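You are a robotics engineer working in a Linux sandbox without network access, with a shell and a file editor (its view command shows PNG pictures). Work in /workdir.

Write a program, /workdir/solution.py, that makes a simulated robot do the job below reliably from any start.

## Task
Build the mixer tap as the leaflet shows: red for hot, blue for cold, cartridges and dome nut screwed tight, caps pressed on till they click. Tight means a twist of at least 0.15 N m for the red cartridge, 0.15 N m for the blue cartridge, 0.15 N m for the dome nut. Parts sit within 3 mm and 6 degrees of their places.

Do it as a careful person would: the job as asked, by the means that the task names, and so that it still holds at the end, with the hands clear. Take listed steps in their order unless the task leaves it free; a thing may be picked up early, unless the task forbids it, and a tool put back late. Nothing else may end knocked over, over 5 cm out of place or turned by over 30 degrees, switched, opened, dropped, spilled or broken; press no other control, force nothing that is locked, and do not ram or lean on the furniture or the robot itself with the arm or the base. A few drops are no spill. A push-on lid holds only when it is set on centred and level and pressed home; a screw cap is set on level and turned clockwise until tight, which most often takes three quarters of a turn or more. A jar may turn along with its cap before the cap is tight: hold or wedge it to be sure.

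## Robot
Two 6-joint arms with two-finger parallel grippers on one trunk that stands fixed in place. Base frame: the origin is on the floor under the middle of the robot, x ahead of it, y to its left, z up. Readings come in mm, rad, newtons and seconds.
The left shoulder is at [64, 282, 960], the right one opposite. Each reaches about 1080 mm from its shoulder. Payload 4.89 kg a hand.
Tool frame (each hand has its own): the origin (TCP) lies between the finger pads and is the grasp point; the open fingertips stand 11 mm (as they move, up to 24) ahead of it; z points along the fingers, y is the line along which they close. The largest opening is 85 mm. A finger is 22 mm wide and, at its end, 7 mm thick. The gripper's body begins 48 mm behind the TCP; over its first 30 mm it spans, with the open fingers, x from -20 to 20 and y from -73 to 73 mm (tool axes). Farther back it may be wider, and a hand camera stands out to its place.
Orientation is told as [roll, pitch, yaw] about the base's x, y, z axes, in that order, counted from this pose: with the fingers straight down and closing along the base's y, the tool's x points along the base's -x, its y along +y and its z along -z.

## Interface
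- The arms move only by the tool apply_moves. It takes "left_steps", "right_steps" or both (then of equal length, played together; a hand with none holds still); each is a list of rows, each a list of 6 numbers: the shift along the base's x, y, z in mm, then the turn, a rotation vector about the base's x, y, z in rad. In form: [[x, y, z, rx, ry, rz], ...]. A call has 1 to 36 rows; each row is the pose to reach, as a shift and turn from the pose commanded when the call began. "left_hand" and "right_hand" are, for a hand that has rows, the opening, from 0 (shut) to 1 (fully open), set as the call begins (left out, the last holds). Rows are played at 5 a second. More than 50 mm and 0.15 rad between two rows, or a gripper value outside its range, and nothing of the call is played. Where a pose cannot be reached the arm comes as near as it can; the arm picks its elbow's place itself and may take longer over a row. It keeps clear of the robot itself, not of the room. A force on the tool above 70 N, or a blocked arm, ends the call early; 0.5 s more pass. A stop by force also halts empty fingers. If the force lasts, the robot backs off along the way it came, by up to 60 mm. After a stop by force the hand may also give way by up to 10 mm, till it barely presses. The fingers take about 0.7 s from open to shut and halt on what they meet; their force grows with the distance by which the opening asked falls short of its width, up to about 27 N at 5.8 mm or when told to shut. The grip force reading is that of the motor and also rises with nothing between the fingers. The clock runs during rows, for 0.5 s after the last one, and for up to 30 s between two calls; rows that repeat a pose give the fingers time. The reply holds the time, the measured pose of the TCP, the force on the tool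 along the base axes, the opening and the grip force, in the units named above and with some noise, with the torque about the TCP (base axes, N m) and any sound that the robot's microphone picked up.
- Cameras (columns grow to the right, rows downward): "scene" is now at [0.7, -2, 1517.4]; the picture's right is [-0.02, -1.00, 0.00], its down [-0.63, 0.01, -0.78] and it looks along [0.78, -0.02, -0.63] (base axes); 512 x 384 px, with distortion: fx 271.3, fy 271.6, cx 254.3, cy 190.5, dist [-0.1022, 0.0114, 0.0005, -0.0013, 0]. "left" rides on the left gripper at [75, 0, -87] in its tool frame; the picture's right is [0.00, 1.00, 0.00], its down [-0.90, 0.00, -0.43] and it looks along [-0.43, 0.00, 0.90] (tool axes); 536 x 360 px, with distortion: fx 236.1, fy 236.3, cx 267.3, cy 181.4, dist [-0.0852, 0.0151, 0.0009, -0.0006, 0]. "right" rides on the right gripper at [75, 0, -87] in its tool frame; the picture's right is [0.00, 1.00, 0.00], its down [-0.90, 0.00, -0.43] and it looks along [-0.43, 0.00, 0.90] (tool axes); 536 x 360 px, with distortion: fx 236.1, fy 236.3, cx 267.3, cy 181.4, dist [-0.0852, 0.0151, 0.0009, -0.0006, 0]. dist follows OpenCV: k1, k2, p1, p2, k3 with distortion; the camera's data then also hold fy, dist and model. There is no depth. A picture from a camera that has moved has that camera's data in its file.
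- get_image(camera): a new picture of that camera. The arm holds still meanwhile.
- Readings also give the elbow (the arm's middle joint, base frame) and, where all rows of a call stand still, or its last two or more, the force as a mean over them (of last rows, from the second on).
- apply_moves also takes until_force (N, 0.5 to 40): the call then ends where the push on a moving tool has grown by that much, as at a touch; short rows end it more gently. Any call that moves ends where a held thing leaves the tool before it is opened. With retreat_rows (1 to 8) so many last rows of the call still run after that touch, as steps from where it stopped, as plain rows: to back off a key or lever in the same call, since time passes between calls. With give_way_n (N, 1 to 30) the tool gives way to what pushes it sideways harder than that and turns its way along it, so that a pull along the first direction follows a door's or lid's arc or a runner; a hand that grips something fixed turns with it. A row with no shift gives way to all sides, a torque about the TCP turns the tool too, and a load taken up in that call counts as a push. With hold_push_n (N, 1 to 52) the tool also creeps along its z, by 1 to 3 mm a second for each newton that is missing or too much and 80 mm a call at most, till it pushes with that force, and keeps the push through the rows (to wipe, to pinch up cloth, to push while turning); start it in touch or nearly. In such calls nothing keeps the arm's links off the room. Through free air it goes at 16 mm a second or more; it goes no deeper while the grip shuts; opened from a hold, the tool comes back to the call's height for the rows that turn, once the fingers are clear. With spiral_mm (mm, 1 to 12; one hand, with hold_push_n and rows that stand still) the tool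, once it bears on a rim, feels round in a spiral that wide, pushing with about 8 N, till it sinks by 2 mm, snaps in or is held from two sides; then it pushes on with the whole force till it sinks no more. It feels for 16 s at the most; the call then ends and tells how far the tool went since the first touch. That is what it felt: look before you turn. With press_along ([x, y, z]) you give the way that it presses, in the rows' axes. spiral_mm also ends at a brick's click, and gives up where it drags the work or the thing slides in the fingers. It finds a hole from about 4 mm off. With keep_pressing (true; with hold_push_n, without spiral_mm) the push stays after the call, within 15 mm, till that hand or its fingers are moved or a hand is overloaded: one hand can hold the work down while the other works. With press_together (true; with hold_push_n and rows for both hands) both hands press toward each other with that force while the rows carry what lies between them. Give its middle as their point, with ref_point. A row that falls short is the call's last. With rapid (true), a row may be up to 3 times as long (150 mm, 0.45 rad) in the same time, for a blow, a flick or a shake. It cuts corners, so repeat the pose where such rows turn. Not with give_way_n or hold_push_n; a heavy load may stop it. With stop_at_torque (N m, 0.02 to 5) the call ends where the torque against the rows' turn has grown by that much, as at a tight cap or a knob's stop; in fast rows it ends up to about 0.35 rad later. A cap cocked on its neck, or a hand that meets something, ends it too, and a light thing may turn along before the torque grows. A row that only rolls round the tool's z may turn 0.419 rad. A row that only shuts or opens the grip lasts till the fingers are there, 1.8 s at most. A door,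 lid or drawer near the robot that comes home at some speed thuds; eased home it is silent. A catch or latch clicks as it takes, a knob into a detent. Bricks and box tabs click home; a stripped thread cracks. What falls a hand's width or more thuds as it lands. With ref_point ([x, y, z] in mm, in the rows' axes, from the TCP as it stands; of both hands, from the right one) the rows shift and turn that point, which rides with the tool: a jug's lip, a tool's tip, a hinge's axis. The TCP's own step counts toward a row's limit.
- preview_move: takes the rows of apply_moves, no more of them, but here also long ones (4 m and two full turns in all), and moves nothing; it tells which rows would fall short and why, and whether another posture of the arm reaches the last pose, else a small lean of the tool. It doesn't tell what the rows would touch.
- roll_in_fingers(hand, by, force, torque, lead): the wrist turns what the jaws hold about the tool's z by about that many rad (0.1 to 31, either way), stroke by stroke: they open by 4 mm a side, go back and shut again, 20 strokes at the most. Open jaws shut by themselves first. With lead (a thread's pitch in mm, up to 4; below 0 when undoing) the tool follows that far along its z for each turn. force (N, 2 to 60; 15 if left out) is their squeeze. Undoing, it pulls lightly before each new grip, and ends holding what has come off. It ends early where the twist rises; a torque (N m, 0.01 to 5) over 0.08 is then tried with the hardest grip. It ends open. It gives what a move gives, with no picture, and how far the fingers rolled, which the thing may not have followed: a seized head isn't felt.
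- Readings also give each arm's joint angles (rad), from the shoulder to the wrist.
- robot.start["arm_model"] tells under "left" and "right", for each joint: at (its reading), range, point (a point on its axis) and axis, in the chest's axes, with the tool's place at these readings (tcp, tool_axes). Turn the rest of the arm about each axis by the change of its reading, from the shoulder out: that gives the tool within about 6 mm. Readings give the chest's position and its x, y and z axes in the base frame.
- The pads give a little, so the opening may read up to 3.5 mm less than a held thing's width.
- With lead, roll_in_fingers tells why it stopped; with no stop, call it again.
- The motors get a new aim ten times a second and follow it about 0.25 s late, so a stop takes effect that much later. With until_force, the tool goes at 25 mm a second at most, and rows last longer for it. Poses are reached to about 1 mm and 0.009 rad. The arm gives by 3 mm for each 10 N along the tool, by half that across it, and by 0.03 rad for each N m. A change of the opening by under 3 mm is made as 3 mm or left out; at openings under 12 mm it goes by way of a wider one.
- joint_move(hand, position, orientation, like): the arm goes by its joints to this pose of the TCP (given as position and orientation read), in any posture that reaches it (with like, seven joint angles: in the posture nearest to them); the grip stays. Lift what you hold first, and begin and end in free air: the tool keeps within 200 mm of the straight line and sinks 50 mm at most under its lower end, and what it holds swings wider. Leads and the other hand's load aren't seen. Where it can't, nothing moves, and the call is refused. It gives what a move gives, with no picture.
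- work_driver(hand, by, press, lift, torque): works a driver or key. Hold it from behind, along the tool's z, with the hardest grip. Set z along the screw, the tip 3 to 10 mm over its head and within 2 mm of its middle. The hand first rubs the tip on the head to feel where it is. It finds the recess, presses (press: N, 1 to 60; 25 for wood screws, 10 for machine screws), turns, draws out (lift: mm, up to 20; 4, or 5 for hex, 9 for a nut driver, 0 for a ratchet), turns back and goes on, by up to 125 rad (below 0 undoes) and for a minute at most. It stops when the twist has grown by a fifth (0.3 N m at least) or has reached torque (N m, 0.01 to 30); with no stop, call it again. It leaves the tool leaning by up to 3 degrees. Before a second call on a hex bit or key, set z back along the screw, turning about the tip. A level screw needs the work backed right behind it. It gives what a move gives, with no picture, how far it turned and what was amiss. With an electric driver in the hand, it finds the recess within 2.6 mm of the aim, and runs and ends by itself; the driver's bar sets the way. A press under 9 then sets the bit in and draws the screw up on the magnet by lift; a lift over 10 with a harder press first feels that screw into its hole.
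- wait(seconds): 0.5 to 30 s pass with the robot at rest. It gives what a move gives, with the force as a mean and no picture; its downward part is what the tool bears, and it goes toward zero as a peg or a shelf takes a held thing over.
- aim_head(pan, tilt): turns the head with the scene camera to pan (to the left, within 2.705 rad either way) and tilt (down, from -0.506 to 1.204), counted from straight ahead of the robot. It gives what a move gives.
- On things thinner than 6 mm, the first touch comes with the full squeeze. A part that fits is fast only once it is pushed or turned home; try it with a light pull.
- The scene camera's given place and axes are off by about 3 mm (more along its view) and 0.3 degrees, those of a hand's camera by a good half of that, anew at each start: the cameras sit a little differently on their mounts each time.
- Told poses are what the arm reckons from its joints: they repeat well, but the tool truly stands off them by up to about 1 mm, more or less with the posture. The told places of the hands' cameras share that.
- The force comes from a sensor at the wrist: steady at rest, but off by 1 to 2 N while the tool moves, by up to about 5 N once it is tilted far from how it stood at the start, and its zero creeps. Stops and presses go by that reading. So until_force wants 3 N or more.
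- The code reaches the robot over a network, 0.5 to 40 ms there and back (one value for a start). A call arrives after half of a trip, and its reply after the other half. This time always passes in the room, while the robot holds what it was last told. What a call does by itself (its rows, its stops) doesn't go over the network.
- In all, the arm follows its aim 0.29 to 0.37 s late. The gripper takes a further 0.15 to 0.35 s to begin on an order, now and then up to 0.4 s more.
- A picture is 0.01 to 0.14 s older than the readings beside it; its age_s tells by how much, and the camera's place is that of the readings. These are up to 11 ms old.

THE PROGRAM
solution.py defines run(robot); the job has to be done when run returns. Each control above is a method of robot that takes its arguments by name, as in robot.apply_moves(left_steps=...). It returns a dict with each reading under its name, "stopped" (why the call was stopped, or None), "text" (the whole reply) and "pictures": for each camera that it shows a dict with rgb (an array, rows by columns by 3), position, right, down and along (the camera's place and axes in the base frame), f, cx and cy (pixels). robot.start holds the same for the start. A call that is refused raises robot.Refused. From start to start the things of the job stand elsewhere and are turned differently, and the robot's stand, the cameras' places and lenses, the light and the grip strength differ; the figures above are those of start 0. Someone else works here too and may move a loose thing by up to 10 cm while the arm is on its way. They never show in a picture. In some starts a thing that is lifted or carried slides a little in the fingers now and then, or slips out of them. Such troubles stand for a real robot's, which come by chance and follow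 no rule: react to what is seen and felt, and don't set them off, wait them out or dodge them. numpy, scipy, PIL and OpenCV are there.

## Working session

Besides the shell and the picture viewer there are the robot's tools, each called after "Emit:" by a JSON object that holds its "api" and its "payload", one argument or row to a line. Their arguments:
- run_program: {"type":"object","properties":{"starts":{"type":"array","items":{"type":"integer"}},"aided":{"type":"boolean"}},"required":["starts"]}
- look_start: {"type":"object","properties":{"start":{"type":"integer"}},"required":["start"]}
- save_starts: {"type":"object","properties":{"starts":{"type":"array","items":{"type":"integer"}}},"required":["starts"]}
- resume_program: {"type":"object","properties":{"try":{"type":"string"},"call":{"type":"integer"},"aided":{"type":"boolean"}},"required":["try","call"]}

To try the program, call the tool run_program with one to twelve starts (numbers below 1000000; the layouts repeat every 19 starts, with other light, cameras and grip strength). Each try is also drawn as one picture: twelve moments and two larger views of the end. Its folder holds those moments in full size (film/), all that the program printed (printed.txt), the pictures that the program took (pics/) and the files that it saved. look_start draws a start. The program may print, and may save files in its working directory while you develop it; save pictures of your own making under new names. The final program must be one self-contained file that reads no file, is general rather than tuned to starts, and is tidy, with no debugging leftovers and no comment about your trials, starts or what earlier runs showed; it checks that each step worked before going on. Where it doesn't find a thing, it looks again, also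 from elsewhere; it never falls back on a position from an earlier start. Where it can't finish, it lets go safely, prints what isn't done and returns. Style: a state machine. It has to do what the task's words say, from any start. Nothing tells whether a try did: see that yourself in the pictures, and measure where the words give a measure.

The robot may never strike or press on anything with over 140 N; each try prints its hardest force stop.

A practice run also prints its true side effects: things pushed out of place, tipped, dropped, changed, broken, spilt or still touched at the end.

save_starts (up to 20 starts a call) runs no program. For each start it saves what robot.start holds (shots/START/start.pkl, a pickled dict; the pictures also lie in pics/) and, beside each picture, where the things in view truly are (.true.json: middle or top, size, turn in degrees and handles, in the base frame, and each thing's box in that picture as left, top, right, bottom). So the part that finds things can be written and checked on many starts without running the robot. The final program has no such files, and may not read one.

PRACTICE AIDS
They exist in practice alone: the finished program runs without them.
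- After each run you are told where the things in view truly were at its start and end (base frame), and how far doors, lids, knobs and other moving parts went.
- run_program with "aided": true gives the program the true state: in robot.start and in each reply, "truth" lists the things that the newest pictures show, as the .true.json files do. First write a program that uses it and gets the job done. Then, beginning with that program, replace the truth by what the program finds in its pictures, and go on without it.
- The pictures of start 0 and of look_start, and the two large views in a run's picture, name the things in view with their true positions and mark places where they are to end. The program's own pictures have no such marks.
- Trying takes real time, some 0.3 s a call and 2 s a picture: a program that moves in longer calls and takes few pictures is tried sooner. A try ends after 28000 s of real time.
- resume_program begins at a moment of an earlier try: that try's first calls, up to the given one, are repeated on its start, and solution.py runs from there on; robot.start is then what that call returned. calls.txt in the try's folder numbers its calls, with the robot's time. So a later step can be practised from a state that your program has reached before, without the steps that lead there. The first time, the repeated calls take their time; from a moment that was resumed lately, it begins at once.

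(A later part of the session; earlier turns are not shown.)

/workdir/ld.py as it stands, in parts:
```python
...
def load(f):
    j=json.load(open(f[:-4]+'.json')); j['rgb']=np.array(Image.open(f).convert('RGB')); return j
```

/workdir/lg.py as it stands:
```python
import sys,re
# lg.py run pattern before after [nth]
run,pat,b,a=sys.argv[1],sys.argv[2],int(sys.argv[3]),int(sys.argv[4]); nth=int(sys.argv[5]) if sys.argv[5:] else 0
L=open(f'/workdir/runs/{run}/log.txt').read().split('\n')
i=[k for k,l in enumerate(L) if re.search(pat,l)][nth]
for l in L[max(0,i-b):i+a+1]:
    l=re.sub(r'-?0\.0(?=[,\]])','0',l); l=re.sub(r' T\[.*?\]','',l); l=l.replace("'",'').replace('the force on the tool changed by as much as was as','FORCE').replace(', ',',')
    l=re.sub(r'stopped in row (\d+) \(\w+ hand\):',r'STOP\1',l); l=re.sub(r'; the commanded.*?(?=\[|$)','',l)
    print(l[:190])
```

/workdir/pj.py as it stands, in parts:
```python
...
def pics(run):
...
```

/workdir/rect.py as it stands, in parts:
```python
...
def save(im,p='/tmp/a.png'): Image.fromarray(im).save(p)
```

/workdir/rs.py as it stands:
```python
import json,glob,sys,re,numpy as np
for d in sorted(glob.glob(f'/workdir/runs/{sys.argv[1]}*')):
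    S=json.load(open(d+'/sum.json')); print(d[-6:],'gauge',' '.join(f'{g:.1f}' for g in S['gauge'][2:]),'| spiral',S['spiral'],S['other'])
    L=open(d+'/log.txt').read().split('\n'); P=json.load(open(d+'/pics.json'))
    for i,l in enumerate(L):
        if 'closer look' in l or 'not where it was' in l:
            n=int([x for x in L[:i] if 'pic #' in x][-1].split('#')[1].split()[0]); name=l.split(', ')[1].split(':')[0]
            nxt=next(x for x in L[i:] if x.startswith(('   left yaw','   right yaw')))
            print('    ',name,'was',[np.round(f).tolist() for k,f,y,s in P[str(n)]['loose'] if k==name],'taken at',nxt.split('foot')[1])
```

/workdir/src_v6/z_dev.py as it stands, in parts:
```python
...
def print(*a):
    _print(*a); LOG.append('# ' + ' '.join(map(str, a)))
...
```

View /workdir/runs/033_start81/film.png

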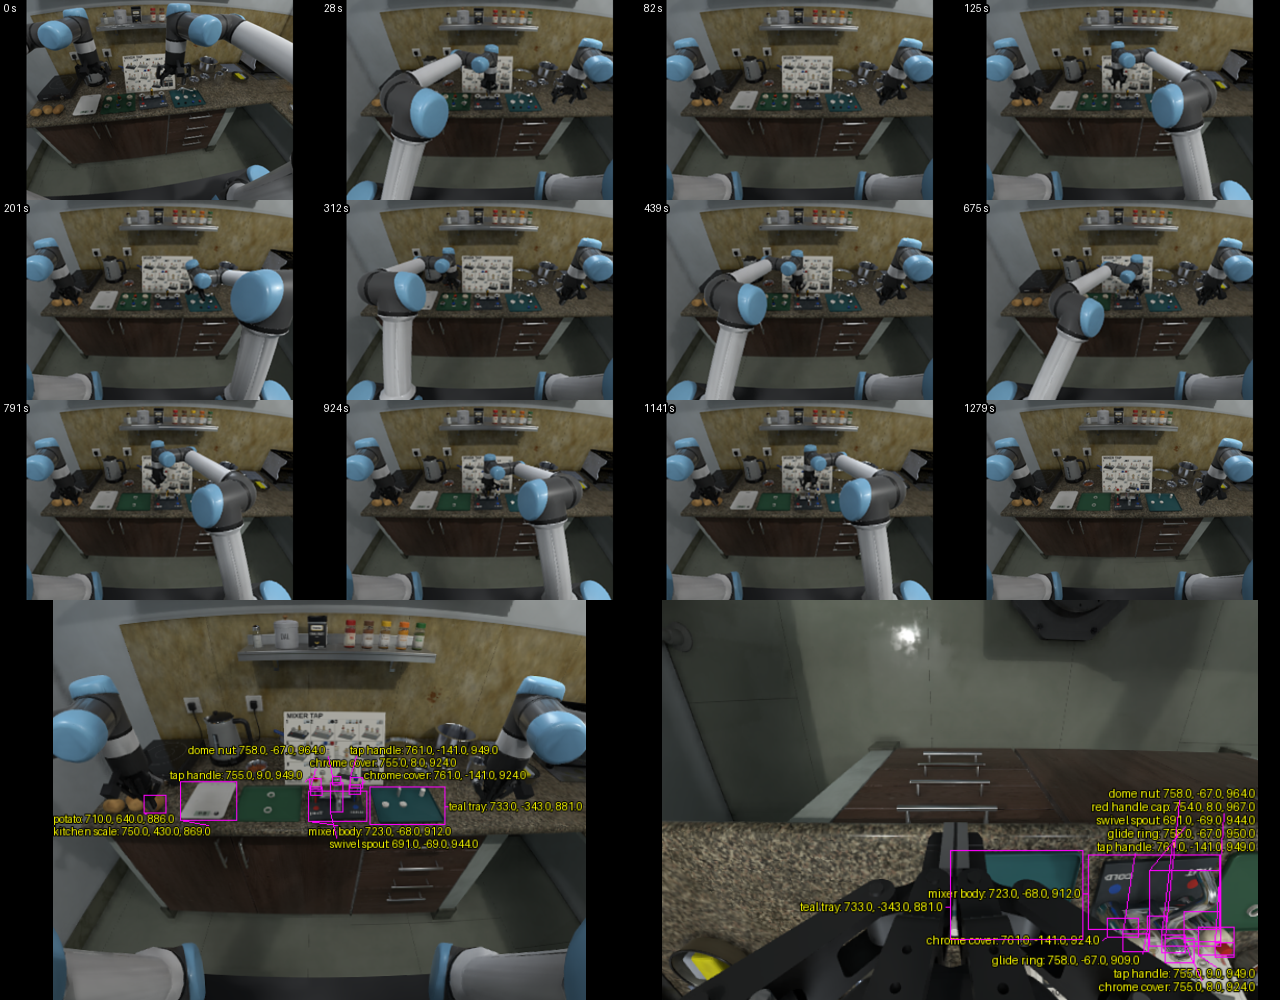

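```bash
cd /workdir && python rs.py 033 | cut -c1-330; ls runs/033_start88/pics | tail -4
```

```text
tart80 gauge 0.0 0.0 -0.3 0.1 -0.1 0.1 0.0 0.1 0.2 -0.5 -0.3 0.3 0.8 0.9 0.9 | spiral [8, 9, 11] [14, 1.5, 1.0]
tart81 gauge 0.1 -0.1 -0.5 -0.6 0.1 0.4 0.2 0.0 -0.3 -0.3 0.1 0.9 0.8 1.0 | spiral [7, 8, 9, 11] [14, 0.1, 1.1]
tart82 gauge -0.1 0.0 -0.2 -0.9 0.1 0.1 0.2 0.1 -0.3 -0.6 0.2 0.9 0.9 1.1 | spiral [11, 12] [15, 0.1, 0.0]
tart83 gauge 0.1 0.0 -0.3 -0.7 -0.0 0.2 0.1 0.3 -0.3 -0.3 0.2 0.8 0.6 0.9 | spiral [8, 9, 11, 12] [14, 0.4, -0.1]
tart84 gauge -0.1 -0.3 -0.6 -0.3 0.0 -0.1 -0.2 -0.1 -0.2 -0.1 0.3 1.0 0.6 1.2 | spiral [9, 10, 11] [14, -1.0, -1.5]
tart85 gauge -0.3 0.0 -0.9 -0.8 0.0 -0.1 -0.1 -0.4 -0.2 -0.3 0.2 0.6 0.9 1.0 | spiral [3, 10, 11, 13] [14, 0.6, 0.1]
tart86 gauge 0.0 0.0 -0.4 -0.4 0.0 0.0 0.0 0.1 -0.2 -0.2 -0.3 0.1 0.9 0.8 0.9 | spiral [6, 7, 9, 10] [15, 0.6, 0.5]
     rubber seal was [[676.0, -249.0, 4.0], [675.0, -194.0, 4.0]] taken at  [ 675.2 -249.1    4. ] 0.54
tart87 gauge 0.1 0.0 -0.7 -0.5 0.2 0.3 0.2 0.3 0.2 -0.3 -0.3 0.2 0.9 0.7 0.8 | spiral [8, 9, 11] [15, -0.5, -0.5]
tart88 gauge -0.4 -0.1 -0.7 -0.3 0.1 0.0 0.1 0.0 -0.4 -0.5 -0.1 0.7 0.7 0.8 | spiral [8, 9, 10, 11] [15, 1.2, -0.3]
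     chrome cover was [[694.0, 110.0, 4.0], [694.0, 270.0, 4.0]] taken at  [696.7 269.3   4. ] 0.62
tart89 gauge -0.7 0.2 -0.2 0.2 0.1 0.2 0.5 0.3 0.3 -0.3 -0.1 0.4 0.9 0.8 1.1 | spiral [9, 10, 12] [14, -1.2, -0.2]
tart90 gauge 0.0 0.0 -0.7 -0.9 0.0 0.1 0.1 0.2 0.1 0.1 -0.4 -0.2 0.2 0.8 0.4 1.0 | spiral [8, 11, 13] [14, -1.5, -1.7]
tart91 gauge 0.2 0.1 -0.5 -0.6 0.2 0.2 -0.2 -0.1 -0.4 -0.2 0.3 1.1 0.9 1.1 | spiral [7, 8, 11] [14, -1.4, -0.3]
554_right.json
554_right.png
560_right.json
560_right.png
```

```bash
cd /workdir && python - <<'E'
import glob
from PIL import Image
ims=[Image.open(sorted(glob.glob(f'runs/033_start{s}/pics/*.png'))[-1]) for s in (81,88)]
W=Image.new('RGB',(1072,360))
for i,m in enumerate(ims): W.paste(m,(536*i,0))
W.save('/tmp/last.png')
E
python lg.py 033_start86 "closer look" 8 3; python lg.py 033_start88 "closer look" 8 3
```

```text
40 t93.4 r 15r [306.6,462.8,-107.1,0,0,0.5]  > [756.8,43.0,1013.1] [0.002,0,0.522] F[0.2,0.3,0.3] w0.0  
41 pic #13 
== approach 0 rubber seal
42 t95.6 r 7r [-80.7,-237.6,0,0,0,-0.3] {right_hand: 0.41} > [675.3,-195.3,1012.9] [-0.004,-0.002,0.178] F[-0.1,0.2,0.6] w34.8  
43 pic #14 
44 t98.5 r 2r [-0.2,0.3,0,0,0,0]  > [675.4,-194.9,1012.8] [-0.005,-0.002,0.178] F[0.2,0.2,0.5] w34.8  
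45 t103.8 r 23r [0,0.1,-105.0,0,0,0] {until_force: 6} > [675.8,-194.6,907.8] [-0.005,-0.002,0.178] F[-0.2,0.3,0.7] w34.8  
46 pic #15 
# Step 1,rubber seal: it is not there on a closer look
== search 0 rubber seal
47 t106.2 r 7r [0.3,-0.1,105.0,0,0,0]  > [675.5,-194.7,1012.9] [-0.005,-0.002,0.178] F[0,0.3,0] w34.8  
48 t107.5 r 3r [28.7,9.0,47.0,0,0,0.1] {right_hand: 0.0} > [704.3,-184.9,1060.7] [0.004,0,0.304] F[0.1,0.2,-0.2] w0.0  
196 t483.2 r 5r [-31.8,149.7,0.5,0,0,0.4]  > [718.0,6.4,1017.1] [-0.003,-0.002,0.529] F[-0.5,-0.2,-0.1] w13.9  
197 pic #36 
== approach 4 chrome cover
198 t485.4 r 4r [-23.5,103.5,-0.2,0,0,0] {right_hand: 0.71} > [694.6,110.1,1017.2] [0,0.002,0.527] F[-0.2,-0.1,-0.6] w60.0  
199 pic #37 
200 t488.8 r 2r [-0.3,-0.2,-0.2,0,0,0]  > [694.6,110.1,1017.2] [0,0.002,0.527] F[0.4,0,-0.5] w60.0  
201 t493.5 r 20r [-0.1,0,-91.1,0,0,0] {until_force: 6} > [693.8,110.1,925.4] [0,0.003,0.518] F[0.2,-0.5,-0.1] w60.0  
202 pic #38 
# Step 5,chrome cover: it is not there on a closer look
== search 4 chrome cover
203 t498.1 r 18r [-244.2,-529.9,194.5,0,0,-0.5]  > [449.5,-419.9,1119.9] [0.002,0.002,-0.004] F[0.2,0.8,0] w60.0  
204 t501.0 l 11r [271.8,-322.1,-60.1,0,0,-0.4] {left_hand: 0.0} > [721.6,97.9,1059.5] [0.002,0.003,-0.422] F[0.5,0.6,-0.6] w0.0  
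```

View /tmp/last.png

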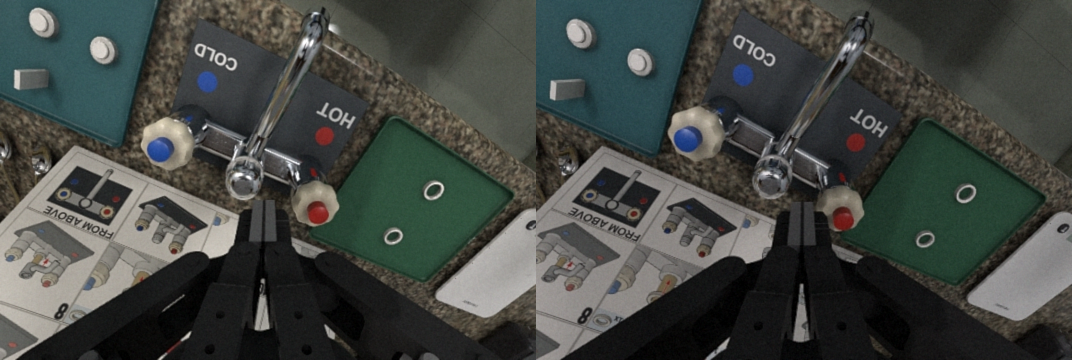

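```bash
cd /workdir && python - <<'E'
import glob
from PIL import Image
W=Image.new('RGB',(1072,720))
for r,(s,ks) in enumerate(((86,(14,15)),(88,(37,38)))):
    f=sorted(glob.glob(f'runs/033_start{s}/pics/*.png'))
    print(f[:5],len(f))
    import json; P=json.load(open(f'runs/033_start{s}/pics.json')); off=len(f)-len(P)
    for c,k in enumerate(ks): W.paste(Image.open(f[k+off]),(536*c,360*r))
W.save('/tmp/last.png')
E
```

```text
['runs/033_start86/pics/000_left.png', 'runs/033_start86/pics/000_right.png', 'runs/033_start86/pics/000_scene.png', 'runs/033_start86/pics/005_scene.png', 'runs/033_start86/pics/008_left.png'] 100
['runs/033_start88/pics/000_left.png', 'runs/033_start88/pics/000_right.png', 'runs/033_start88/pics/000_scene.png', 'runs/033_start88/pics/004_scene.png', 'runs/033_start88/pics/008_left.png'] 97
```

View /tmp/last.png

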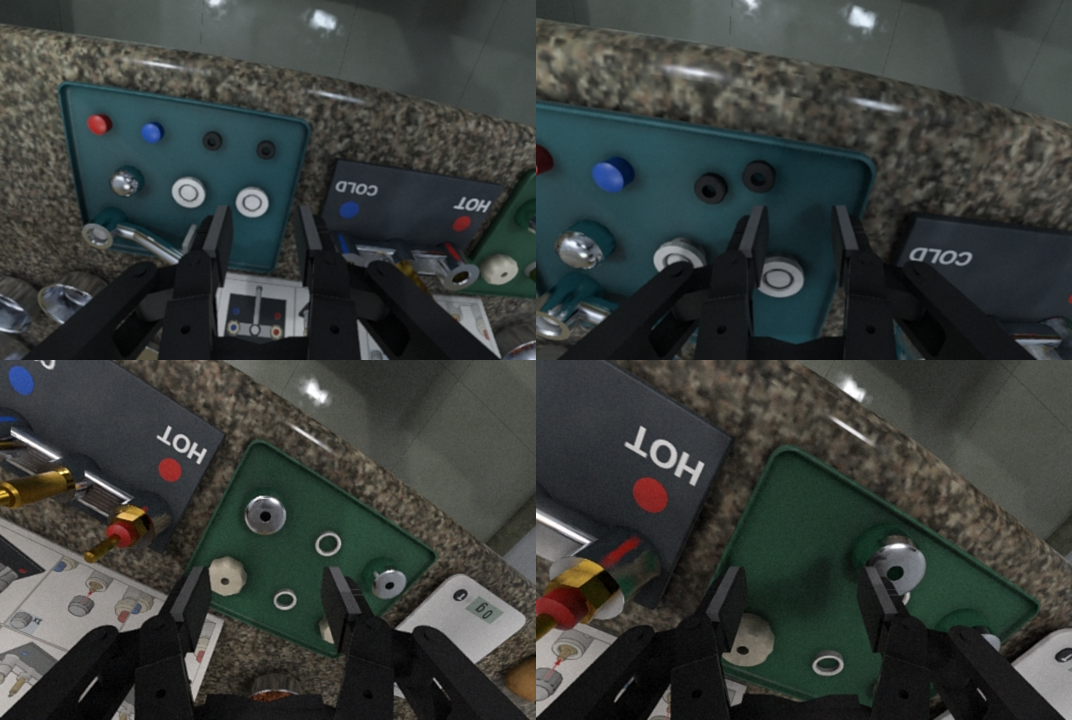

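Emit:
{"api": "run_program", "payload": {
  "starts": [92,93,94,95,96,97,98,99,100,101,102,103]
}}

```text
start 92: the program ran to its end; ended at 1453 s after 614 calls; force stops 0; side effects: none; picture: runs/034_start92/film.png
truly, at the start (base frame, mm): mixer body middle [784.0, -61.0, 912.0], turned -93.0 degrees; rubber seal middle [725.0, -275.0, 868.0], turned 179.0 degrees; chrome cover middle [744.0, 277.0, 878.0], turned 177.0 degrees; tap handle middle [834.0, 272.0, 875.0], turned 177.0 degrees; glide ring middle [785.0, -281.0, 874.0], turned 179.0 degrees; rubber seal middle [723.0, -330.0, 868.0], turned 179.0 degrees; chrome cover middle [736.0, 117.0, 878.0], turned 177.0 degrees; tap handle middle [826.0, 112.0, 875.0], turned 177.0 degrees; glide ring middle [783.0, -351.0, 874.0], turned 179.0 degrees; swivel spout middle [842.0, -382.0, 899.0], turned 179.0 degrees; red cartridge middle [830.0, 192.0, 897.0], turned 177.0 degrees; red handle cap middle [721.0, -445.0, 870.0], turned 179.0 degrees; blue cartridge middle [740.0, 197.0, 897.0], turned 177.0 degrees; dome nut middle [781.0, -421.0, 875.0], turned 179.0 degrees; kitchen scale tare button middle [714.0, 375.0, 879.0], slid to -0.0 (shut 0.0, open 2.0); green tray middle [785.0, 195.0, 866.0], turned -93.0 degrees
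truly, at the end (base frame, mm): mixer body middle [784.0, -61.0, 912.0], turned -93.0 degrees; chrome cover middle [823.0, 11.0, 924.0], turned 147.0 degrees; tap handle middle [823.0, 12.0, 949.0], turned -138.0 degrees; glide ring middle [820.0, -63.0, 909.0], turned -146.0 degrees; chrome cover middle [814.0, -138.0, 924.0], turned 165.0 degrees; tap handle middle [815.0, -138.0, 949.0], turned 134.0 degrees; swivel spout middle [753.0, -59.0, 944.0], turned -93.0 degrees; red handle cap middle [823.0, 12.0, 967.0], turned -147.0 degrees; blue cartridge middle [815.0, -138.0, 936.0], turned 166.0 degrees; dome nut middle [819.0, -63.0, 964.0], turned -165.0 degrees; kitchen scale middle [800.0, 430.0, 869.0], turned -90.0 degrees; teal tray middle [788.0, -365.0, 881.0], turned -92.0 degrees; potato middle [760.0, 640.0, 886.0], turned 180.0 degrees
truly, parts that move: kitchen scale tare button slides from 0 (shut) to 2 (open) mm: -0 at the start, -0 to -0 on the way, -0 at the end; kettle switch turns from 0 (shut) to 14 (open) degrees: 0 at the start, 0 to 0 on the way, 0 at the end; kettle lid turns from 0 (shut) to 82 (open) degrees: -0 at the start, -0 to -0 on the way, -0 at the end; top drawer slides from 0 (shut) to 515 (open) mm: -0 at the start, -0 to -0 on the way, -0 at the end
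Step 3, red cartridge: it slipped out of the fingers
Step 3, red cartridge: it does not stand free in a tray
Step 14, dome nut: it is not there on a closer look
The tap is built.

start 93: the program ran to its end; ended at 1236 s after 533 calls; force stops 0; side effects: none; picture: runs/034_start93/film.png
truly, at the start (base frame, mm): mixer body middle [751.0, -122.0, 912.0], turned -96.0 degrees; rubber seal middle [675.0, -295.0, 868.0], turned 180.0 degrees; chrome cover middle [688.0, 227.0, 878.0], turned -179.0 degrees; tap handle middle [778.0, 228.0, 875.0], turned -179.0 degrees; glide ring middle [735.0, -300.0, 874.0], turned 180.0 degrees; rubber seal middle [675.0, -350.0, 868.0], turned 180.0 degrees; chrome cover middle [690.0, 67.0, 878.0], turned -179.0 degrees; tap handle middle [780.0, 68.0, 875.0], turned -179.0 degrees; glide ring middle [735.0, -370.0, 874.0], turned 180.0 degrees; swivel spout middle [795.0, -399.0, 899.0], turned 180.0 degrees; red cartridge middle [779.0, 148.0, 897.0], turned -179.0 degrees; red handle cap middle [675.0, -465.0, 870.0], turned 180.0 degrees; blue cartridge middle [689.0, 147.0, 897.0], turned -179.0 degrees; blue handle cap middle [675.0, -410.0, 870.0], turned 180.0 degrees; dome nut middle [735.0, -440.0, 875.0], turned 180.0 degrees; teal tray middle [740.0, -380.0, 881.0], turned -90.0 degrees
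truly, at the end (base frame, mm): mixer body middle [751.0, -121.0, 912.0], turned -96.0 degrees; chrome cover middle [777.0, -199.0, 924.0], turned 160.0 degrees; tap handle middle [778.0, -200.0, 949.0], turned 84.0 degrees; glide ring middle [785.0, -125.0, 950.0], turned -169.0 degrees; chrome cover middle [793.0, -50.0, 924.0], turned 171.0 degrees; tap handle middle [793.0, -50.0, 949.0], turned 174.0 degrees; glide ring middle [786.0, -125.0, 909.0], turned -117.0 degrees; swivel spout middle [719.0, -118.0, 944.0], turned -96.0 degrees; red cartridge middle [793.0, -50.0, 936.0], turned -164.0 degrees; red handle cap middle [793.0, -50.0, 967.0], turned -144.0 degrees; blue cartridge middle [778.0, -199.0, 936.0], turned 166.0 degrees; blue handle cap middle [778.0, -199.0, 967.0], turned -158.0 degrees; dome nut middle [785.0, -125.0, 964.0], turned -156.0 degrees; potato middle [710.0, 590.0, 886.0], turned 180.0 degrees; teal tray middle [740.0, -380.0, 881.0], turned -90.0 degrees; kitchen scale middle [750.0, 380.0, 869.0], turned -90.0 degrees
truly, parts that move: kitchen scale tare button slides from 0 (shut) to 2 (open) mm: -0 at the start, -0 to -0 on the way, -0 at the end
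Step 1, rubber seal: it is not there on a closer look
Step 8, tap handle: it stood -7 degrees askew
The tap is built.

start 94: the program ran to its end; ended at 1426 s after 609 calls; force stops 0; side effects: none; picture: runs/034_start94/film.png
truly, at the start (base frame, mm): mixer body middle [812.0, -16.0, 912.0], turned -93.0 degrees; rubber seal middle [719.0, -192.0, 868.0], turned 179.0 degrees; chrome cover middle [745.0, 320.0, 878.0], turned -180.0 degrees; tap handle middle [835.0, 320.0, 875.0], turned -180.0 degrees; glide ring middle [779.0, -198.0, 874.0], turned 179.0 degrees; rubber seal middle [718.0, -247.0, 868.0], turned 179.0 degrees; chrome cover middle [745.0, 160.0, 878.0], turned -180.0 degrees; tap handle middle [835.0, 160.0, 875.0], turned -180.0 degrees; glide ring middle [777.0, -268.0, 874.0], turned 179.0 degrees; swivel spout middle [837.0, -298.0, 899.0], turned 179.0 degrees; red cartridge middle [835.0, 240.0, 897.0], turned 180.0 degrees; red handle cap middle [716.0, -362.0, 870.0], turned 179.0 degrees; blue cartridge middle [745.0, 240.0, 897.0], turned 180.0 degrees; blue handle cap middle [717.0, -307.0, 870.0], turned 179.0 degrees; dome nut middle [776.0, -338.0, 875.0], turned 179.0 degrees; green tray middle [790.0, 240.0, 866.0], turned -90.0 degrees
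truly, at the end (base frame, mm): mixer body middle [812.0, -16.0, 912.0], turned -93.0 degrees; chrome cover middle [851.0, 58.0, 924.0], turned 150.0 degrees; tap handle middle [851.0, 58.0, 949.0], turned 178.0 degrees; glide ring middle [847.0, -17.0, 950.0], turned 142.0 degrees; chrome cover middle [843.0, -92.0, 924.0], turned 170.0 degrees; tap handle middle [844.0, -92.0, 949.0], turned 133.0 degrees; glide ring middle [848.0, -18.0, 909.0], turned -136.0 degrees; swivel spout middle [781.0, -13.0, 944.0], turned -94.0 degrees; red cartridge middle [851.0, 58.0, 936.0], turned -165.0 degrees; red handle cap middle [851.0, 58.0, 967.0], turned -150.0 degrees; blue cartridge middle [844.0, -92.0, 936.0], turned -165.0 degrees; blue handle cap middle [844.0, -92.0, 967.0], turned -171.0 degrees; dome nut middle [847.0, -17.0, 964.0], turned -154.0 degrees; kitchen scale middle [800.0, 480.0, 869.0], turned -90.0 degrees; teal tray middle [782.0, -278.0, 881.0], turned -91.0 degrees
truly, parts that move: kitchen scale tare button slides from 0 (shut) to 2 (open) mm: -0 at the start, -0 to -0 on the way, -0 at the end
Step 1, rubber seal: it slipped out of the fingers
Step 8, tap handle: it stood -7 degrees askew
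Step 12, swivel spout: the spout pointed -13 degrees off
The tap is built.

start 95: the program ran to its end; ended at 1375 s after 588 calls; force stops 0; side effects: none; picture: runs/034_start95/film.png
truly, at the start (base frame, mm): mixer body middle [787.0, -81.0, 912.0], turned -3.0 degrees; rubber seal middle [724.0, -235.0, 868.0], turned 180.0 degrees; chrome cover middle [745.0, 270.0, 878.0], turned 180.0 degrees; tap handle middle [835.0, 270.0, 875.0], turned 180.0 degrees; glide ring middle [784.0, -240.0, 874.0], turned 180.0 degrees; rubber seal middle [723.0, -290.0, 868.0], turned 180.0 degrees; chrome cover middle [745.0, 110.0, 878.0], turned 180.0 degrees; tap handle middle [835.0, 110.0, 875.0], turned 180.0 degrees; glide ring middle [783.0, -310.0, 874.0], turned 180.0 degrees; swivel spout middle [843.0, -339.0, 899.0], turned 180.0 degrees; red cartridge middle [835.0, 190.0, 897.0], turned 180.0 degrees; red handle cap middle [723.0, -405.0, 870.0], turned 180.0 degrees; blue cartridge middle [745.0, 190.0, 897.0], turned 180.0 degrees; blue handle cap middle [723.0, -350.0, 870.0], turned 180.0 degrees; dome nut middle [783.0, -380.0, 875.0], turned 180.0 degrees; kitchen scale tare button middle [714.0, 375.0, 879.0], slid to -0.0 (shut 0.0, open 2.0)
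truly, at the end (base frame, mm): mixer body middle [787.0, -81.0, 912.0], turned -3.0 degrees; tap handle middle [714.0, -41.0, 949.0], turned 177.0 degrees; glide ring middle [789.0, -46.0, 909.0], turned -160.0 degrees; chrome cover middle [715.0, -42.0, 924.0], turned 170.0 degrees; tap handle middle [864.0, -50.0, 949.0], turned 178.0 degrees; glide ring middle [789.0, -46.0, 950.0], turned -110.0 degrees; swivel spout middle [785.0, -113.0, 944.0], turned -4.0 degrees; red cartridge middle [714.0, -42.0, 936.0], turned -175.0 degrees; red handle cap middle [714.0, -42.0, 967.0], turned -146.0 degrees; blue cartridge middle [864.0, -51.0, 936.0], turned 175.0 degrees; dome nut middle [789.0, -46.0, 964.0], turned -149.0 degrees; kitchen scale middle [800.0, 430.0, 869.0], turned -90.0 degrees; teal tray middle [788.0, -320.0, 881.0], turned -90.0 degrees; potato middle [760.0, 640.0, 886.0], turned 180.0 degrees
truly, parts that move: kitchen scale tare button slides from 0 (shut) to 2 (open) mm: -0 at the start, -0 to -0 on the way, -0 at the end
Step 7, tap handle: it slipped out of the fingers
Step 8, tap handle: it stood -4 degrees askew
The tap is built.

start 96: the program ran to its end; ended at 1326 s after 555 calls; force stops 0; side effects: none; picture: runs/034_start96/film.png
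truly, at the start (base frame, mm): mixer body middle [756.0, -18.0, 912.0], turned -95.0 degrees; rubber seal middle [675.0, -195.0, 868.0], turned 180.0 degrees; chrome cover middle [695.0, 320.0, 878.0], turned 180.0 degrees; tap handle middle [785.0, 320.0, 875.0], turned 180.0 degrees; glide ring middle [735.0, -200.0, 874.0], turned 180.0 degrees; rubber seal middle [675.0, -250.0, 868.0], turned 180.0 degrees; chrome cover middle [695.0, 160.0, 878.0], turned 180.0 degrees; tap handle middle [785.0, 160.0, 875.0], turned 180.0 degrees; glide ring middle [735.0, -270.0, 874.0], turned 180.0 degrees; swivel spout middle [795.0, -299.0, 899.0], turned 180.0 degrees; red cartridge middle [785.0, 240.0, 897.0], turned 180.0 degrees; red handle cap middle [675.0, -365.0, 870.0], turned 180.0 degrees; blue cartridge middle [695.0, 240.0, 897.0], turned 180.0 degrees; blue handle cap middle [675.0, -310.0, 870.0], turned 180.0 degrees; dome nut middle [735.0, -340.0, 875.0], turned 180.0 degrees; teal tray middle [740.0, -280.0, 881.0], turned -90.0 degrees
truly, at the end (base frame, mm): mixer body middle [756.0, -18.0, 912.0], turned -96.0 degrees; chrome cover middle [783.0, -96.0, 924.0], turned 136.0 degrees; tap handle middle [799.0, 52.0, 949.0], turned 175.0 degrees; glide ring middle [792.0, -22.0, 909.0], turned -129.0 degrees; chrome cover middle [799.0, 52.0, 924.0], turned 151.0 degrees; tap handle middle [784.0, -97.0, 949.0], turned 174.0 degrees; glide ring middle [791.0, -22.0, 950.0], turned 173.0 degrees; swivel spout middle [725.0, -15.0, 944.0], turned -96.0 degrees; red handle cap middle [798.0, 53.0, 967.0], turned -149.0 degrees; blue cartridge middle [784.0, -96.0, 936.0], turned 125.0 degrees; blue handle cap middle [784.0, -96.0, 967.0], turned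 -169.0 degrees; dome nut middle [791.0, -22.0, 964.0], turned 143.0 degrees; kitchen scale middle [750.0, 480.0, 869.0], turned -90.0 degrees; teal tray middle [740.0, -280.0, 881.0], turned -90.0 degrees; green tray middle [740.0, 240.0, 866.0], turned -90.0 degrees; potato middle [710.0, 690.0, 886.0], turned 180.0 degrees
truly, parts that move: kitchen scale tare button slides from 0 (shut) to 2 (open) mm: -0 at the start, -0 to -0 on the way, -0 at the end
Step 14, dome nut: it slipped out of the fingers
The tap is built.

start 97: the program ran to its end; ended at 1223 s after 502 calls; force stops 0; side effects: none; picture: runs/034_start97/film.png
truly, at the start (base frame, mm): mixer body middle [676.0, -74.0, 912.0], turned -175.0 degrees; rubber seal middle [616.0, -236.0, 868.0], turned 179.0 degrees; chrome cover middle [637.0, 281.0, 878.0], turned -180.0 degrees; tap handle middle [727.0, 282.0, 875.0], turned -180.0 degrees; glide ring middle [675.0, -243.0, 874.0], turned 179.0 degrees; rubber seal middle [614.0, -291.0, 868.0], turned 179.0 degrees; chrome cover middle [638.0, 121.0, 878.0], turned -180.0 degrees; tap handle middle [728.0, 122.0, 875.0], turned -180.0 degrees; glide ring middle [674.0, -313.0, 874.0], turned 179.0 degrees; swivel spout middle [733.0, -343.0, 899.0], turned 179.0 degrees; red cartridge middle [727.0, 202.0, 897.0], turned -180.0 degrees; red handle cap middle [611.0, -406.0, 870.0], turned 179.0 degrees; blue cartridge middle [637.0, 201.0, 897.0], turned -180.0 degrees; blue handle cap middle [613.0, -351.0, 870.0], turned 179.0 degrees; dome nut middle [672.0, -383.0, 875.0], turned 179.0 degrees; green tray middle [682.0, 201.0, 866.0], turned -90.0 degrees
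truly, at the end (base frame, mm): mixer body middle [676.0, -74.0, 912.0], turned -175.0 degrees; chrome cover middle [603.0, -115.0, 924.0], turned 150.0 degrees; tap handle middle [604.0, -115.0, 949.0], turned 139.0 degrees; glide ring middle [679.0, -109.0, 909.0], turned -162.0 degrees; chrome cover middle [753.0, -103.0, 924.0], turned 171.0 degrees; tap handle middle [754.0, -103.0, 949.0], turned 140.0 degrees; glide ring middle [679.0, -109.0, 950.0], turned -102.0 degrees; swivel spout middle [674.0, -43.0, 944.0], turned -176.0 degrees; red cartridge middle [754.0, -103.0, 936.0], turned -172.0 degrees; red handle cap middle [754.0, -103.0, 967.0], turned -156.0 degrees; blue cartridge middle [604.0, -115.0, 936.0], turned 179.0 degrees; blue handle cap middle [604.0, -115.0, 967.0], turned -147.0 degrees; dome nut middle [679.0, -109.0, 964.0], turned -137.0 degrees; kitchen scale middle [700.0, 430.0, 869.0], turned -90.0 degrees; teal tray middle [678.0, -323.0, 881.0], turned -91.0 degrees; potato middle [660.0, 640.0, 886.0], turned 180.0 degrees
truly, parts that move: kitchen scale tare button slides from 0 (shut) to 2 (open) mm: -0 at the start, -0 to -0 on the way, -0 at the end
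The tap is built.

start 98: the program ran to its end; ended at 1144 s after 499 calls; force stops 0; side effects: none; picture: runs/034_start98/film.png
truly, at the start (base frame, mm): mixer body middle [756.0, 77.0, 912.0], turned -88.0 degrees; rubber seal middle [673.0, -98.0, 868.0], turned 178.0 degrees; chrome cover middle [688.0, 411.0, 878.0], turned -179.0 degrees; tap handle middle [778.0, 413.0, 875.0], turned -179.0 degrees; glide ring middle [733.0, -106.0, 874.0], turned 178.0 degrees; rubber seal middle [671.0, -153.0, 868.0], turned 178.0 degrees; chrome cover middle [692.0, 251.0, 878.0], turned -179.0 degrees; tap handle middle [782.0, 253.0, 875.0], turned -179.0 degrees; glide ring middle [730.0, -176.0, 874.0], turned 178.0 degrees; swivel spout middle [789.0, -207.0, 899.0], turned 178.0 degrees; red cartridge middle [780.0, 333.0, 897.0], turned -179.0 degrees; red handle cap middle [666.0, -268.0, 870.0], turned 178.0 degrees; blue cartridge middle [690.0, 331.0, 897.0], turned -179.0 degrees; blue handle cap middle [668.0, -213.0, 870.0], turned 178.0 degrees; dome nut middle [727.0, -246.0, 875.0], turned 178.0 degrees; kitchen scale tare button middle [664.0, 525.0, 879.0], slid to -0.0 (shut 0.0, open 2.0)
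truly, at the end (base frame, mm): mixer body middle [756.0, 78.0, 912.0], turned -88.0 degrees; chrome cover middle [788.0, 154.0, 924.0], turned 141.0 degrees; tap handle middle [793.0, 4.0, 949.0], turned -178.0 degrees; glide ring middle [791.0, 79.0, 909.0], turned -173.0 degrees; chrome cover middle [793.0, 4.0, 924.0], turned 152.0 degrees; tap handle middle [788.0, 154.0, 949.0], turned -178.0 degrees; glide ring middle [790.0, 78.0, 950.0], turned -176.0 degrees; swivel spout middle [724.0, 78.0, 944.0], turned -89.0 degrees; red handle cap middle [788.0, 154.0, 967.0], turned -150.0 degrees; blue handle cap middle [793.0, 4.0, 967.0], turned -159.0 degrees; dome nut middle [791.0, 79.0, 964.0], turned -148.0 degrees; green tray middle [735.0, 332.0, 866.0], turned -89.0 degrees; kitchen scale middle [750.0, 580.0, 869.0], turned -90.0 degrees
truly, parts that move: kitchen scale tare button slides from 0 (shut) to 2 (open) mm: -0 at the start, -0 to -0 on the way, -0 at the end
The tap is built.

start 99: the program ran to its end; ended at 1245 s after 518 calls; force stops 0; side effects: none; picture: runs/034_start99/film.png
truly, at the start (base frame, mm): mixer body middle [751.0, -114.0, 912.0], turned -92.0 degrees; rubber seal middle [670.0, -309.0, 868.0], turned 178.0 degrees; chrome cover middle [695.0, 220.0, 878.0], turned 180.0 degrees; tap handle middle [785.0, 220.0, 875.0], turned 180.0 degrees; glide ring middle [730.0, -316.0, 874.0], turned 178.0 degrees; rubber seal middle [668.0, -364.0, 868.0], turned 178.0 degrees; chrome cover middle [695.0, 60.0, 878.0], turned 180.0 degrees; tap handle middle [785.0, 60.0, 875.0], turned 180.0 degrees; glide ring middle [728.0, -386.0, 874.0], turned 178.0 degrees; swivel spout middle [787.0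, -417.0, 899.0], turned 178.0 degrees; red cartridge middle [785.0, 140.0, 897.0], turned 180.0 degrees; red handle cap middle [665.0, -479.0, 870.0], turned 178.0 degrees; blue cartridge middle [695.0, 140.0, 897.0], turned 180.0 degrees; blue handle cap middle [666.0, -424.0, 870.0], turned 178.0 degrees; dome nut middle [725.0, -456.0, 875.0], turned 178.0 degrees; kitchen scale tare button middle [664.0, 325.0, 879.0], slid to -0.0 (shut 0.0, open 2.0)
truly, at the end (base frame, mm): mixer body middle [751.0, -114.0, 912.0], turned -92.0 degrees; chrome cover middle [784.0, -190.0, 924.0], turned 160.0 degrees; tap handle middle [784.0, -189.0, 949.0], turned 133.0 degrees; glide ring middle [787.0, -114.0, 909.0], turned -132.0 degrees; chrome cover middle [789.0, -39.0, 924.0], turned 170.0 degrees; tap handle middle [789.0, -40.0, 949.0], turned 180.0 degrees; swivel spout middle [720.0, -112.0, 944.0], turned -92.0 degrees; red cartridge middle [788.0, -40.0, 936.0], turned -164.0 degrees; red handle cap middle [788.0, -40.0, 967.0], turned -142.0 degrees; blue cartridge middle [784.0, -190.0, 936.0], turned 166.0 degrees; blue handle cap middle [784.0, -190.0, 967.0], turned -160.0 degrees; dome nut middle [786.0, -115.0, 964.0], turned -159.0 degrees; teal tray middle [732.0, -396.0, 881.0], turned -92.0 degrees; potato middle [710.0, 590.0, 886.0], turned 180.0 degrees; kitchen scale middle [750.0, 380.0, 869.0], turned -90.0 degrees
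truly, parts that move: kitchen scale tare button slides from 0 (shut) to 2 (open) mm: -0 at the start, -0 to -0 on the way, -0 at the end; top drawer slides from 0 (shut) to 515 (open) mm: -0 at the start, -0 to -0 on the way, -0 at the end
Step 8, tap handle: it stood 12 degrees askew
The tap is built.

start 100: the program ran to its end; ended at 1253 s after 551 calls; force stops 0; side effects: none; picture: runs/034_start100/film.png
truly, at the start (base frame, mm): mixer body middle [722.0, -67.0, 912.0], turned -88.0 degrees; rubber seal middle [666.0, -258.0, 868.0], turned -179.0 degrees; chrome cover middle [695.0, 270.0, 878.0], turned 180.0 degrees; tap handle middle [785.0, 270.0, 875.0], turned 180.0 degrees; glide ring middle [727.0, -262.0, 874.0], turned -179.0 degrees; rubber seal middle [667.0, -313.0, 868.0], turned -179.0 degrees; chrome cover middle [695.0, 110.0, 878.0], turned 180.0 degrees; tap handle middle [785.0, 110.0, 875.0], turned 180.0 degrees; glide ring middle [728.0, -332.0, 874.0], turned -179.0 degrees; swivel spout middle [788.0, -360.0, 899.0], turned -179.0 degrees; red cartridge middle [785.0, 190.0, 897.0], turned 180.0 degrees; red handle cap middle [669.0, -428.0, 870.0], turned -179.0 degrees; blue cartridge middle [695.0, 190.0, 897.0], turned 180.0 degrees; blue handle cap middle [668.0, -373.0, 870.0], turned -179.0 degrees; dome nut middle [729.0, -402.0, 875.0], turned -179.0 degrees; kitchen scale tare button middle [664.0, 375.0, 879.0], slid to -0.0 (shut 0.0, open 2.0)
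truly, at the end (base frame, mm): mixer body middle [722.0, -67.0, 912.0], turned -88.0 degrees; chrome cover middle [761.0, -141.0, 924.0], turned 140.0 degrees; tap handle middle [755.0, 9.0, 949.0], turned 138.0 degrees; glide ring middle [758.0, -66.0, 909.0], turned -129.0 degrees; chrome cover middle [753.0, 9.0, 924.0], turned -180.0 degrees; tap handle middle [760.0, -140.0, 949.0], turned -178.0 degrees; glide ring middle [757.0, -66.0, 950.0], turned -159.0 degrees; swivel spout middle [691.0, -68.0, 944.0], turned -88.0 degrees; red cartridge middle [754.0, 9.0, 936.0], turned -164.0 degrees; red handle cap middle [754.0, 9.0, 967.0], turned -147.0 degrees; blue cartridge middle [760.0, -141.0, 936.0], turned 165.0 degrees; dome nut middle [757.0, -66.0, 964.0], turned -147.0 degrees; kitchen scale middle [750.0, 430.0, 869.0], turned -90.0 degrees; teal tray middle [733.0, -342.0, 881.0], turned -89.0 degrees; potato middle [710.0, 640.0, 886.0], turned 180.0 degrees
truly, parts that move: kitchen scale tare button slides from 0 (shut) to 2 (open) mm: -0 at the start, -0 to -0 on the way, -0 at the end; top drawer slides from 0 (shut) to 515 (open) mm: -0 at the start, -0 to -0 on the way, -0 at the end
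Step 1, rubber seal: it slipped out of the fingers
Step 2, rubber seal: the fingers did not get it
The tap is built.

start 101: the program ran to its end; ended at 1169 s after 501 calls; force stops 0; side effects: none; picture: runs/034_start101/film.png
truly, at the start (base frame, mm): mixer body middle [752.0, -9.0, 912.0], turned -89.0 degrees; rubber seal middle [675.0, -195.0, 868.0], turned 180.0 degrees; chrome cover middle [685.0, 324.0, 878.0], turned 179.0 degrees; tap handle middle [775.0, 322.0, 875.0], turned 179.0 degrees; glide ring middle [735.0, -201.0, 874.0], turned 180.0 degrees; rubber seal middle [675.0, -250.0, 868.0], turned 180.0 degrees; chrome cover middle [683.0, 164.0, 878.0], turned 179.0 degrees; tap handle middle [773.0, 163.0, 875.0], turned 179.0 degrees; glide ring middle [735.0, -271.0, 874.0], turned 180.0 degrees; swivel spout middle [795.0, -300.0, 899.0], turned 180.0 degrees; red cartridge middle [774.0, 242.0, 897.0], turned 179.0 degrees; red handle cap middle [674.0, -365.0, 870.0], turned 180.0 degrees; blue cartridge middle [684.0, 244.0, 897.0], turned 179.0 degrees; blue handle cap middle [674.0, -310.0, 870.0], turned 180.0 degrees; dome nut middle [734.0, -341.0, 875.0], turned 180.0 degrees; kitchen scale tare button middle [664.0, 425.0, 879.0], slid to -0.0 (shut 0.0, open 2.0)
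truly, at the end (base frame, mm): mixer body middle [752.0, -9.0, 912.0], turned -89.0 degrees; chrome cover middle [788.0, -82.0, 924.0], turned 149.0 degrees; tap handle middle [785.0, 67.0, 949.0], turned 136.0 degrees; glide ring middle [787.0, -8.0, 950.0], turned 177.0 degrees; chrome cover middle [786.0, 68.0, 924.0], turned 160.0 degrees; tap handle middle [789.0, -83.0, 949.0], turned -179.0 degrees; glide ring middle [787.0, -8.0, 909.0], turned -129.0 degrees; swivel spout middle [720.0, -10.0, 944.0], turned -89.0 degrees; red handle cap middle [785.0, 67.0, 967.0], turned -139.0 degrees; blue cartridge middle [788.0, -83.0, 936.0], turned 171.0 degrees; blue handle cap middle [788.0, -83.0, 967.0], turned -160.0 degrees; dome nut middle [787.0, -8.0, 964.0], turned -151.0 degrees; kitchen scale middle [750.0, 480.0, 869.0], turned -90.0 degrees; teal tray middle [740.0, -281.0, 881.0], turned -90.0 degrees; green tray middle [729.0, 243.0, 866.0], turned -91.0 degrees; potato middle [710.0, 690.0, 886.0], turned -180.0 degrees
truly, parts that move: kitchen scale tare button slides from 0 (shut) to 2 (open) mm: -0 at the start, -0 to -0 on the way, -0 at the end; top drawer slides from 0 (shut) to 515 (open) mm: -0 at the start, -0 to -0 on the way, -0 at the end
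The tap is built.

start 102: the program ran to its end; ended at 1175 s after 502 calls; force stops 0; side effects: none; picture: runs/034_start102/film.png
truly, at the start (base frame, mm): mixer body middle [656.0, -205.0, 912.0], turned 2.0 degrees; rubber seal middle [625.0, -345.0, 868.0], turned 180.0 degrees; chrome cover middle [645.0, 170.0, 878.0], turned -180.0 degrees; tap handle middle [735.0, 170.0, 875.0], turned -180.0 degrees; glide ring middle [685.0, -350.0, 874.0], turned -180.0 degrees; rubber seal middle [625.0, -400.0, 868.0], turned 180.0 degrees; chrome cover middle [645.0, 10.0, 878.0], turned -180.0 degrees; tap handle middle [735.0, 10.0, 875.0], turned -180.0 degrees; glide ring middle [685.0, -420.0, 874.0], turned -180.0 degrees; swivel spout middle [745.0, -449.0, 899.0], turned 180.0 degrees; red cartridge middle [735.0, 90.0, 897.0], turned 180.0 degrees; red handle cap middle [625.0, -515.0, 870.0], turned -180.0 degrees; blue cartridge middle [645.0, 90.0, 897.0], turned 180.0 degrees; blue handle cap middle [625.0, -460.0, 870.0], turned 180.0 degrees; dome nut middle [685.0, -490.0, 875.0], turned -180.0 degrees; kitchen scale tare button middle [614.0, 275.0, 879.0], slid to -0.0 (shut 0.0, open 2.0)
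truly, at the end (base frame, mm): mixer body middle [656.0, -205.0, 912.0], turned 2.0 degrees; chrome cover middle [731.0, -167.0, 924.0], turned 150.0 degrees; tap handle middle [730.0, -168.0, 949.0], turned 137.0 degrees; glide ring middle [656.0, -169.0, 909.0], turned -158.0 degrees; chrome cover middle [580.0, -173.0, 924.0], turned 159.0 degrees; tap handle middle [580.0, -173.0, 949.0], turned -178.0 degrees; glide ring middle [655.0, -170.0, 950.0], turned -89.0 degrees; swivel spout middle [659.0, -236.0, 944.0], turned 3.0 degrees; red cartridge middle [580.0, -172.0, 936.0], turned 166.0 degrees; red handle cap middle [580.0, -172.0, 967.0], turned -155.0 degrees; blue cartridge middle [730.0, -167.0, 936.0], turned 167.0 degrees; blue handle cap middle [730.0, -167.0, 967.0], turned -154.0 degrees; dome nut middle [655.0, -170.0, 964.0], turned -149.0 degrees; potato middle [660.0, 540.0, 886.0], turned -180.0 degrees; teal tray middle [690.0, -430.0, 881.0], turned -90.0 degrees; kitchen scale middle [700.0, 330.0, 869.0], turned -90.0 degrees
truly, parts that move: kitchen scale tare button slides from 0 (shut) to 2 (open) mm: -0 at the start, -0 to -0 on the way, -0 at the end
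The tap is built.

start 103: the program ran to its end; ended at 1176 s after 514 calls; force stops 0; side effects: none; picture: runs/034_start103/film.png
truly, at the start (base frame, mm): mixer body middle [657.0, 3.0, 912.0], turned -2.0 degrees; rubber seal middle [619.0, -169.0, 868.0], turned 179.0 degrees; chrome cover middle [632.0, 351.0, 878.0], turned -179.0 degrees; tap handle middle [722.0, 352.0, 875.0], turned -179.0 degrees; glide ring middle [679.0, -175.0, 874.0], turned 179.0 degrees; rubber seal middle [618.0, -224.0, 868.0], turned 179.0 degrees; chrome cover middle [635.0, 191.0, 878.0], turned -179.0 degrees; tap handle middle [725.0, 192.0, 875.0], turned -179.0 degrees; glide ring middle [678.0, -245.0, 874.0], turned 179.0 degrees; swivel spout middle [738.0, -275.0, 899.0], turned 179.0 degrees; red cartridge middle [724.0, 272.0, 897.0], turned -179.0 degrees; red handle cap middle [617.0, -339.0, 870.0], turned 179.0 degrees; blue cartridge middle [634.0, 271.0, 897.0], turned -179.0 degrees; blue handle cap middle [618.0, -284.0, 870.0], turned 179.0 degrees; dome nut middle [677.0, -315.0, 875.0], turned 179.0 degrees; kitchen scale tare button middle [614.0, 475.0, 879.0], slid to -0.0 (shut 0.0, open 2.0)
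truly, at the end (base frame, mm): mixer body middle [657.0, 2.0, 912.0], turned -2.0 degrees; chrome cover middle [582.0, 40.0, 924.0], turned 146.0 degrees; tap handle middle [733.0, 34.0, 949.0], turned 179.0 degrees; glide ring middle [658.0, 37.0, 950.0], turned 117.0 degrees; chrome cover middle [733.0, 33.0, 924.0], turned 171.0 degrees; tap handle middle [583.0, 39.0, 949.0], turned 177.0 degrees; glide ring middle [659.0, 37.0, 909.0], turned -166.0 degrees; swivel spout middle [656.0, -30.0, 944.0], turned -2.0 degrees; red handle cap middle [583.0, 40.0, 967.0], turned -136.0 degrees; blue handle cap middle [733.0, 34.0, 967.0], turned -161.0 degrees; dome nut middle [658.0, 37.0, 964.0], turned -149.0 degrees; kitchen scale middle [700.0, 530.0, 869.0], turned -90.0 degrees; green tray middle [679.0, 272.0, 866.0], turned -89.0 degrees; teal tray middle [683.0, -255.0, 881.0], turned -91.0 degrees; potato middle [660.0, 740.0, 886.0], turned 180.0 degrees
truly, parts that move: kitchen scale tare button slides from 0 (shut) to 2 (open) mm: -0 at the start, -0 to -0 on the way, -0 at the end
Step 7, tap handle: it stood -8 degrees askew
The tap is built.
```

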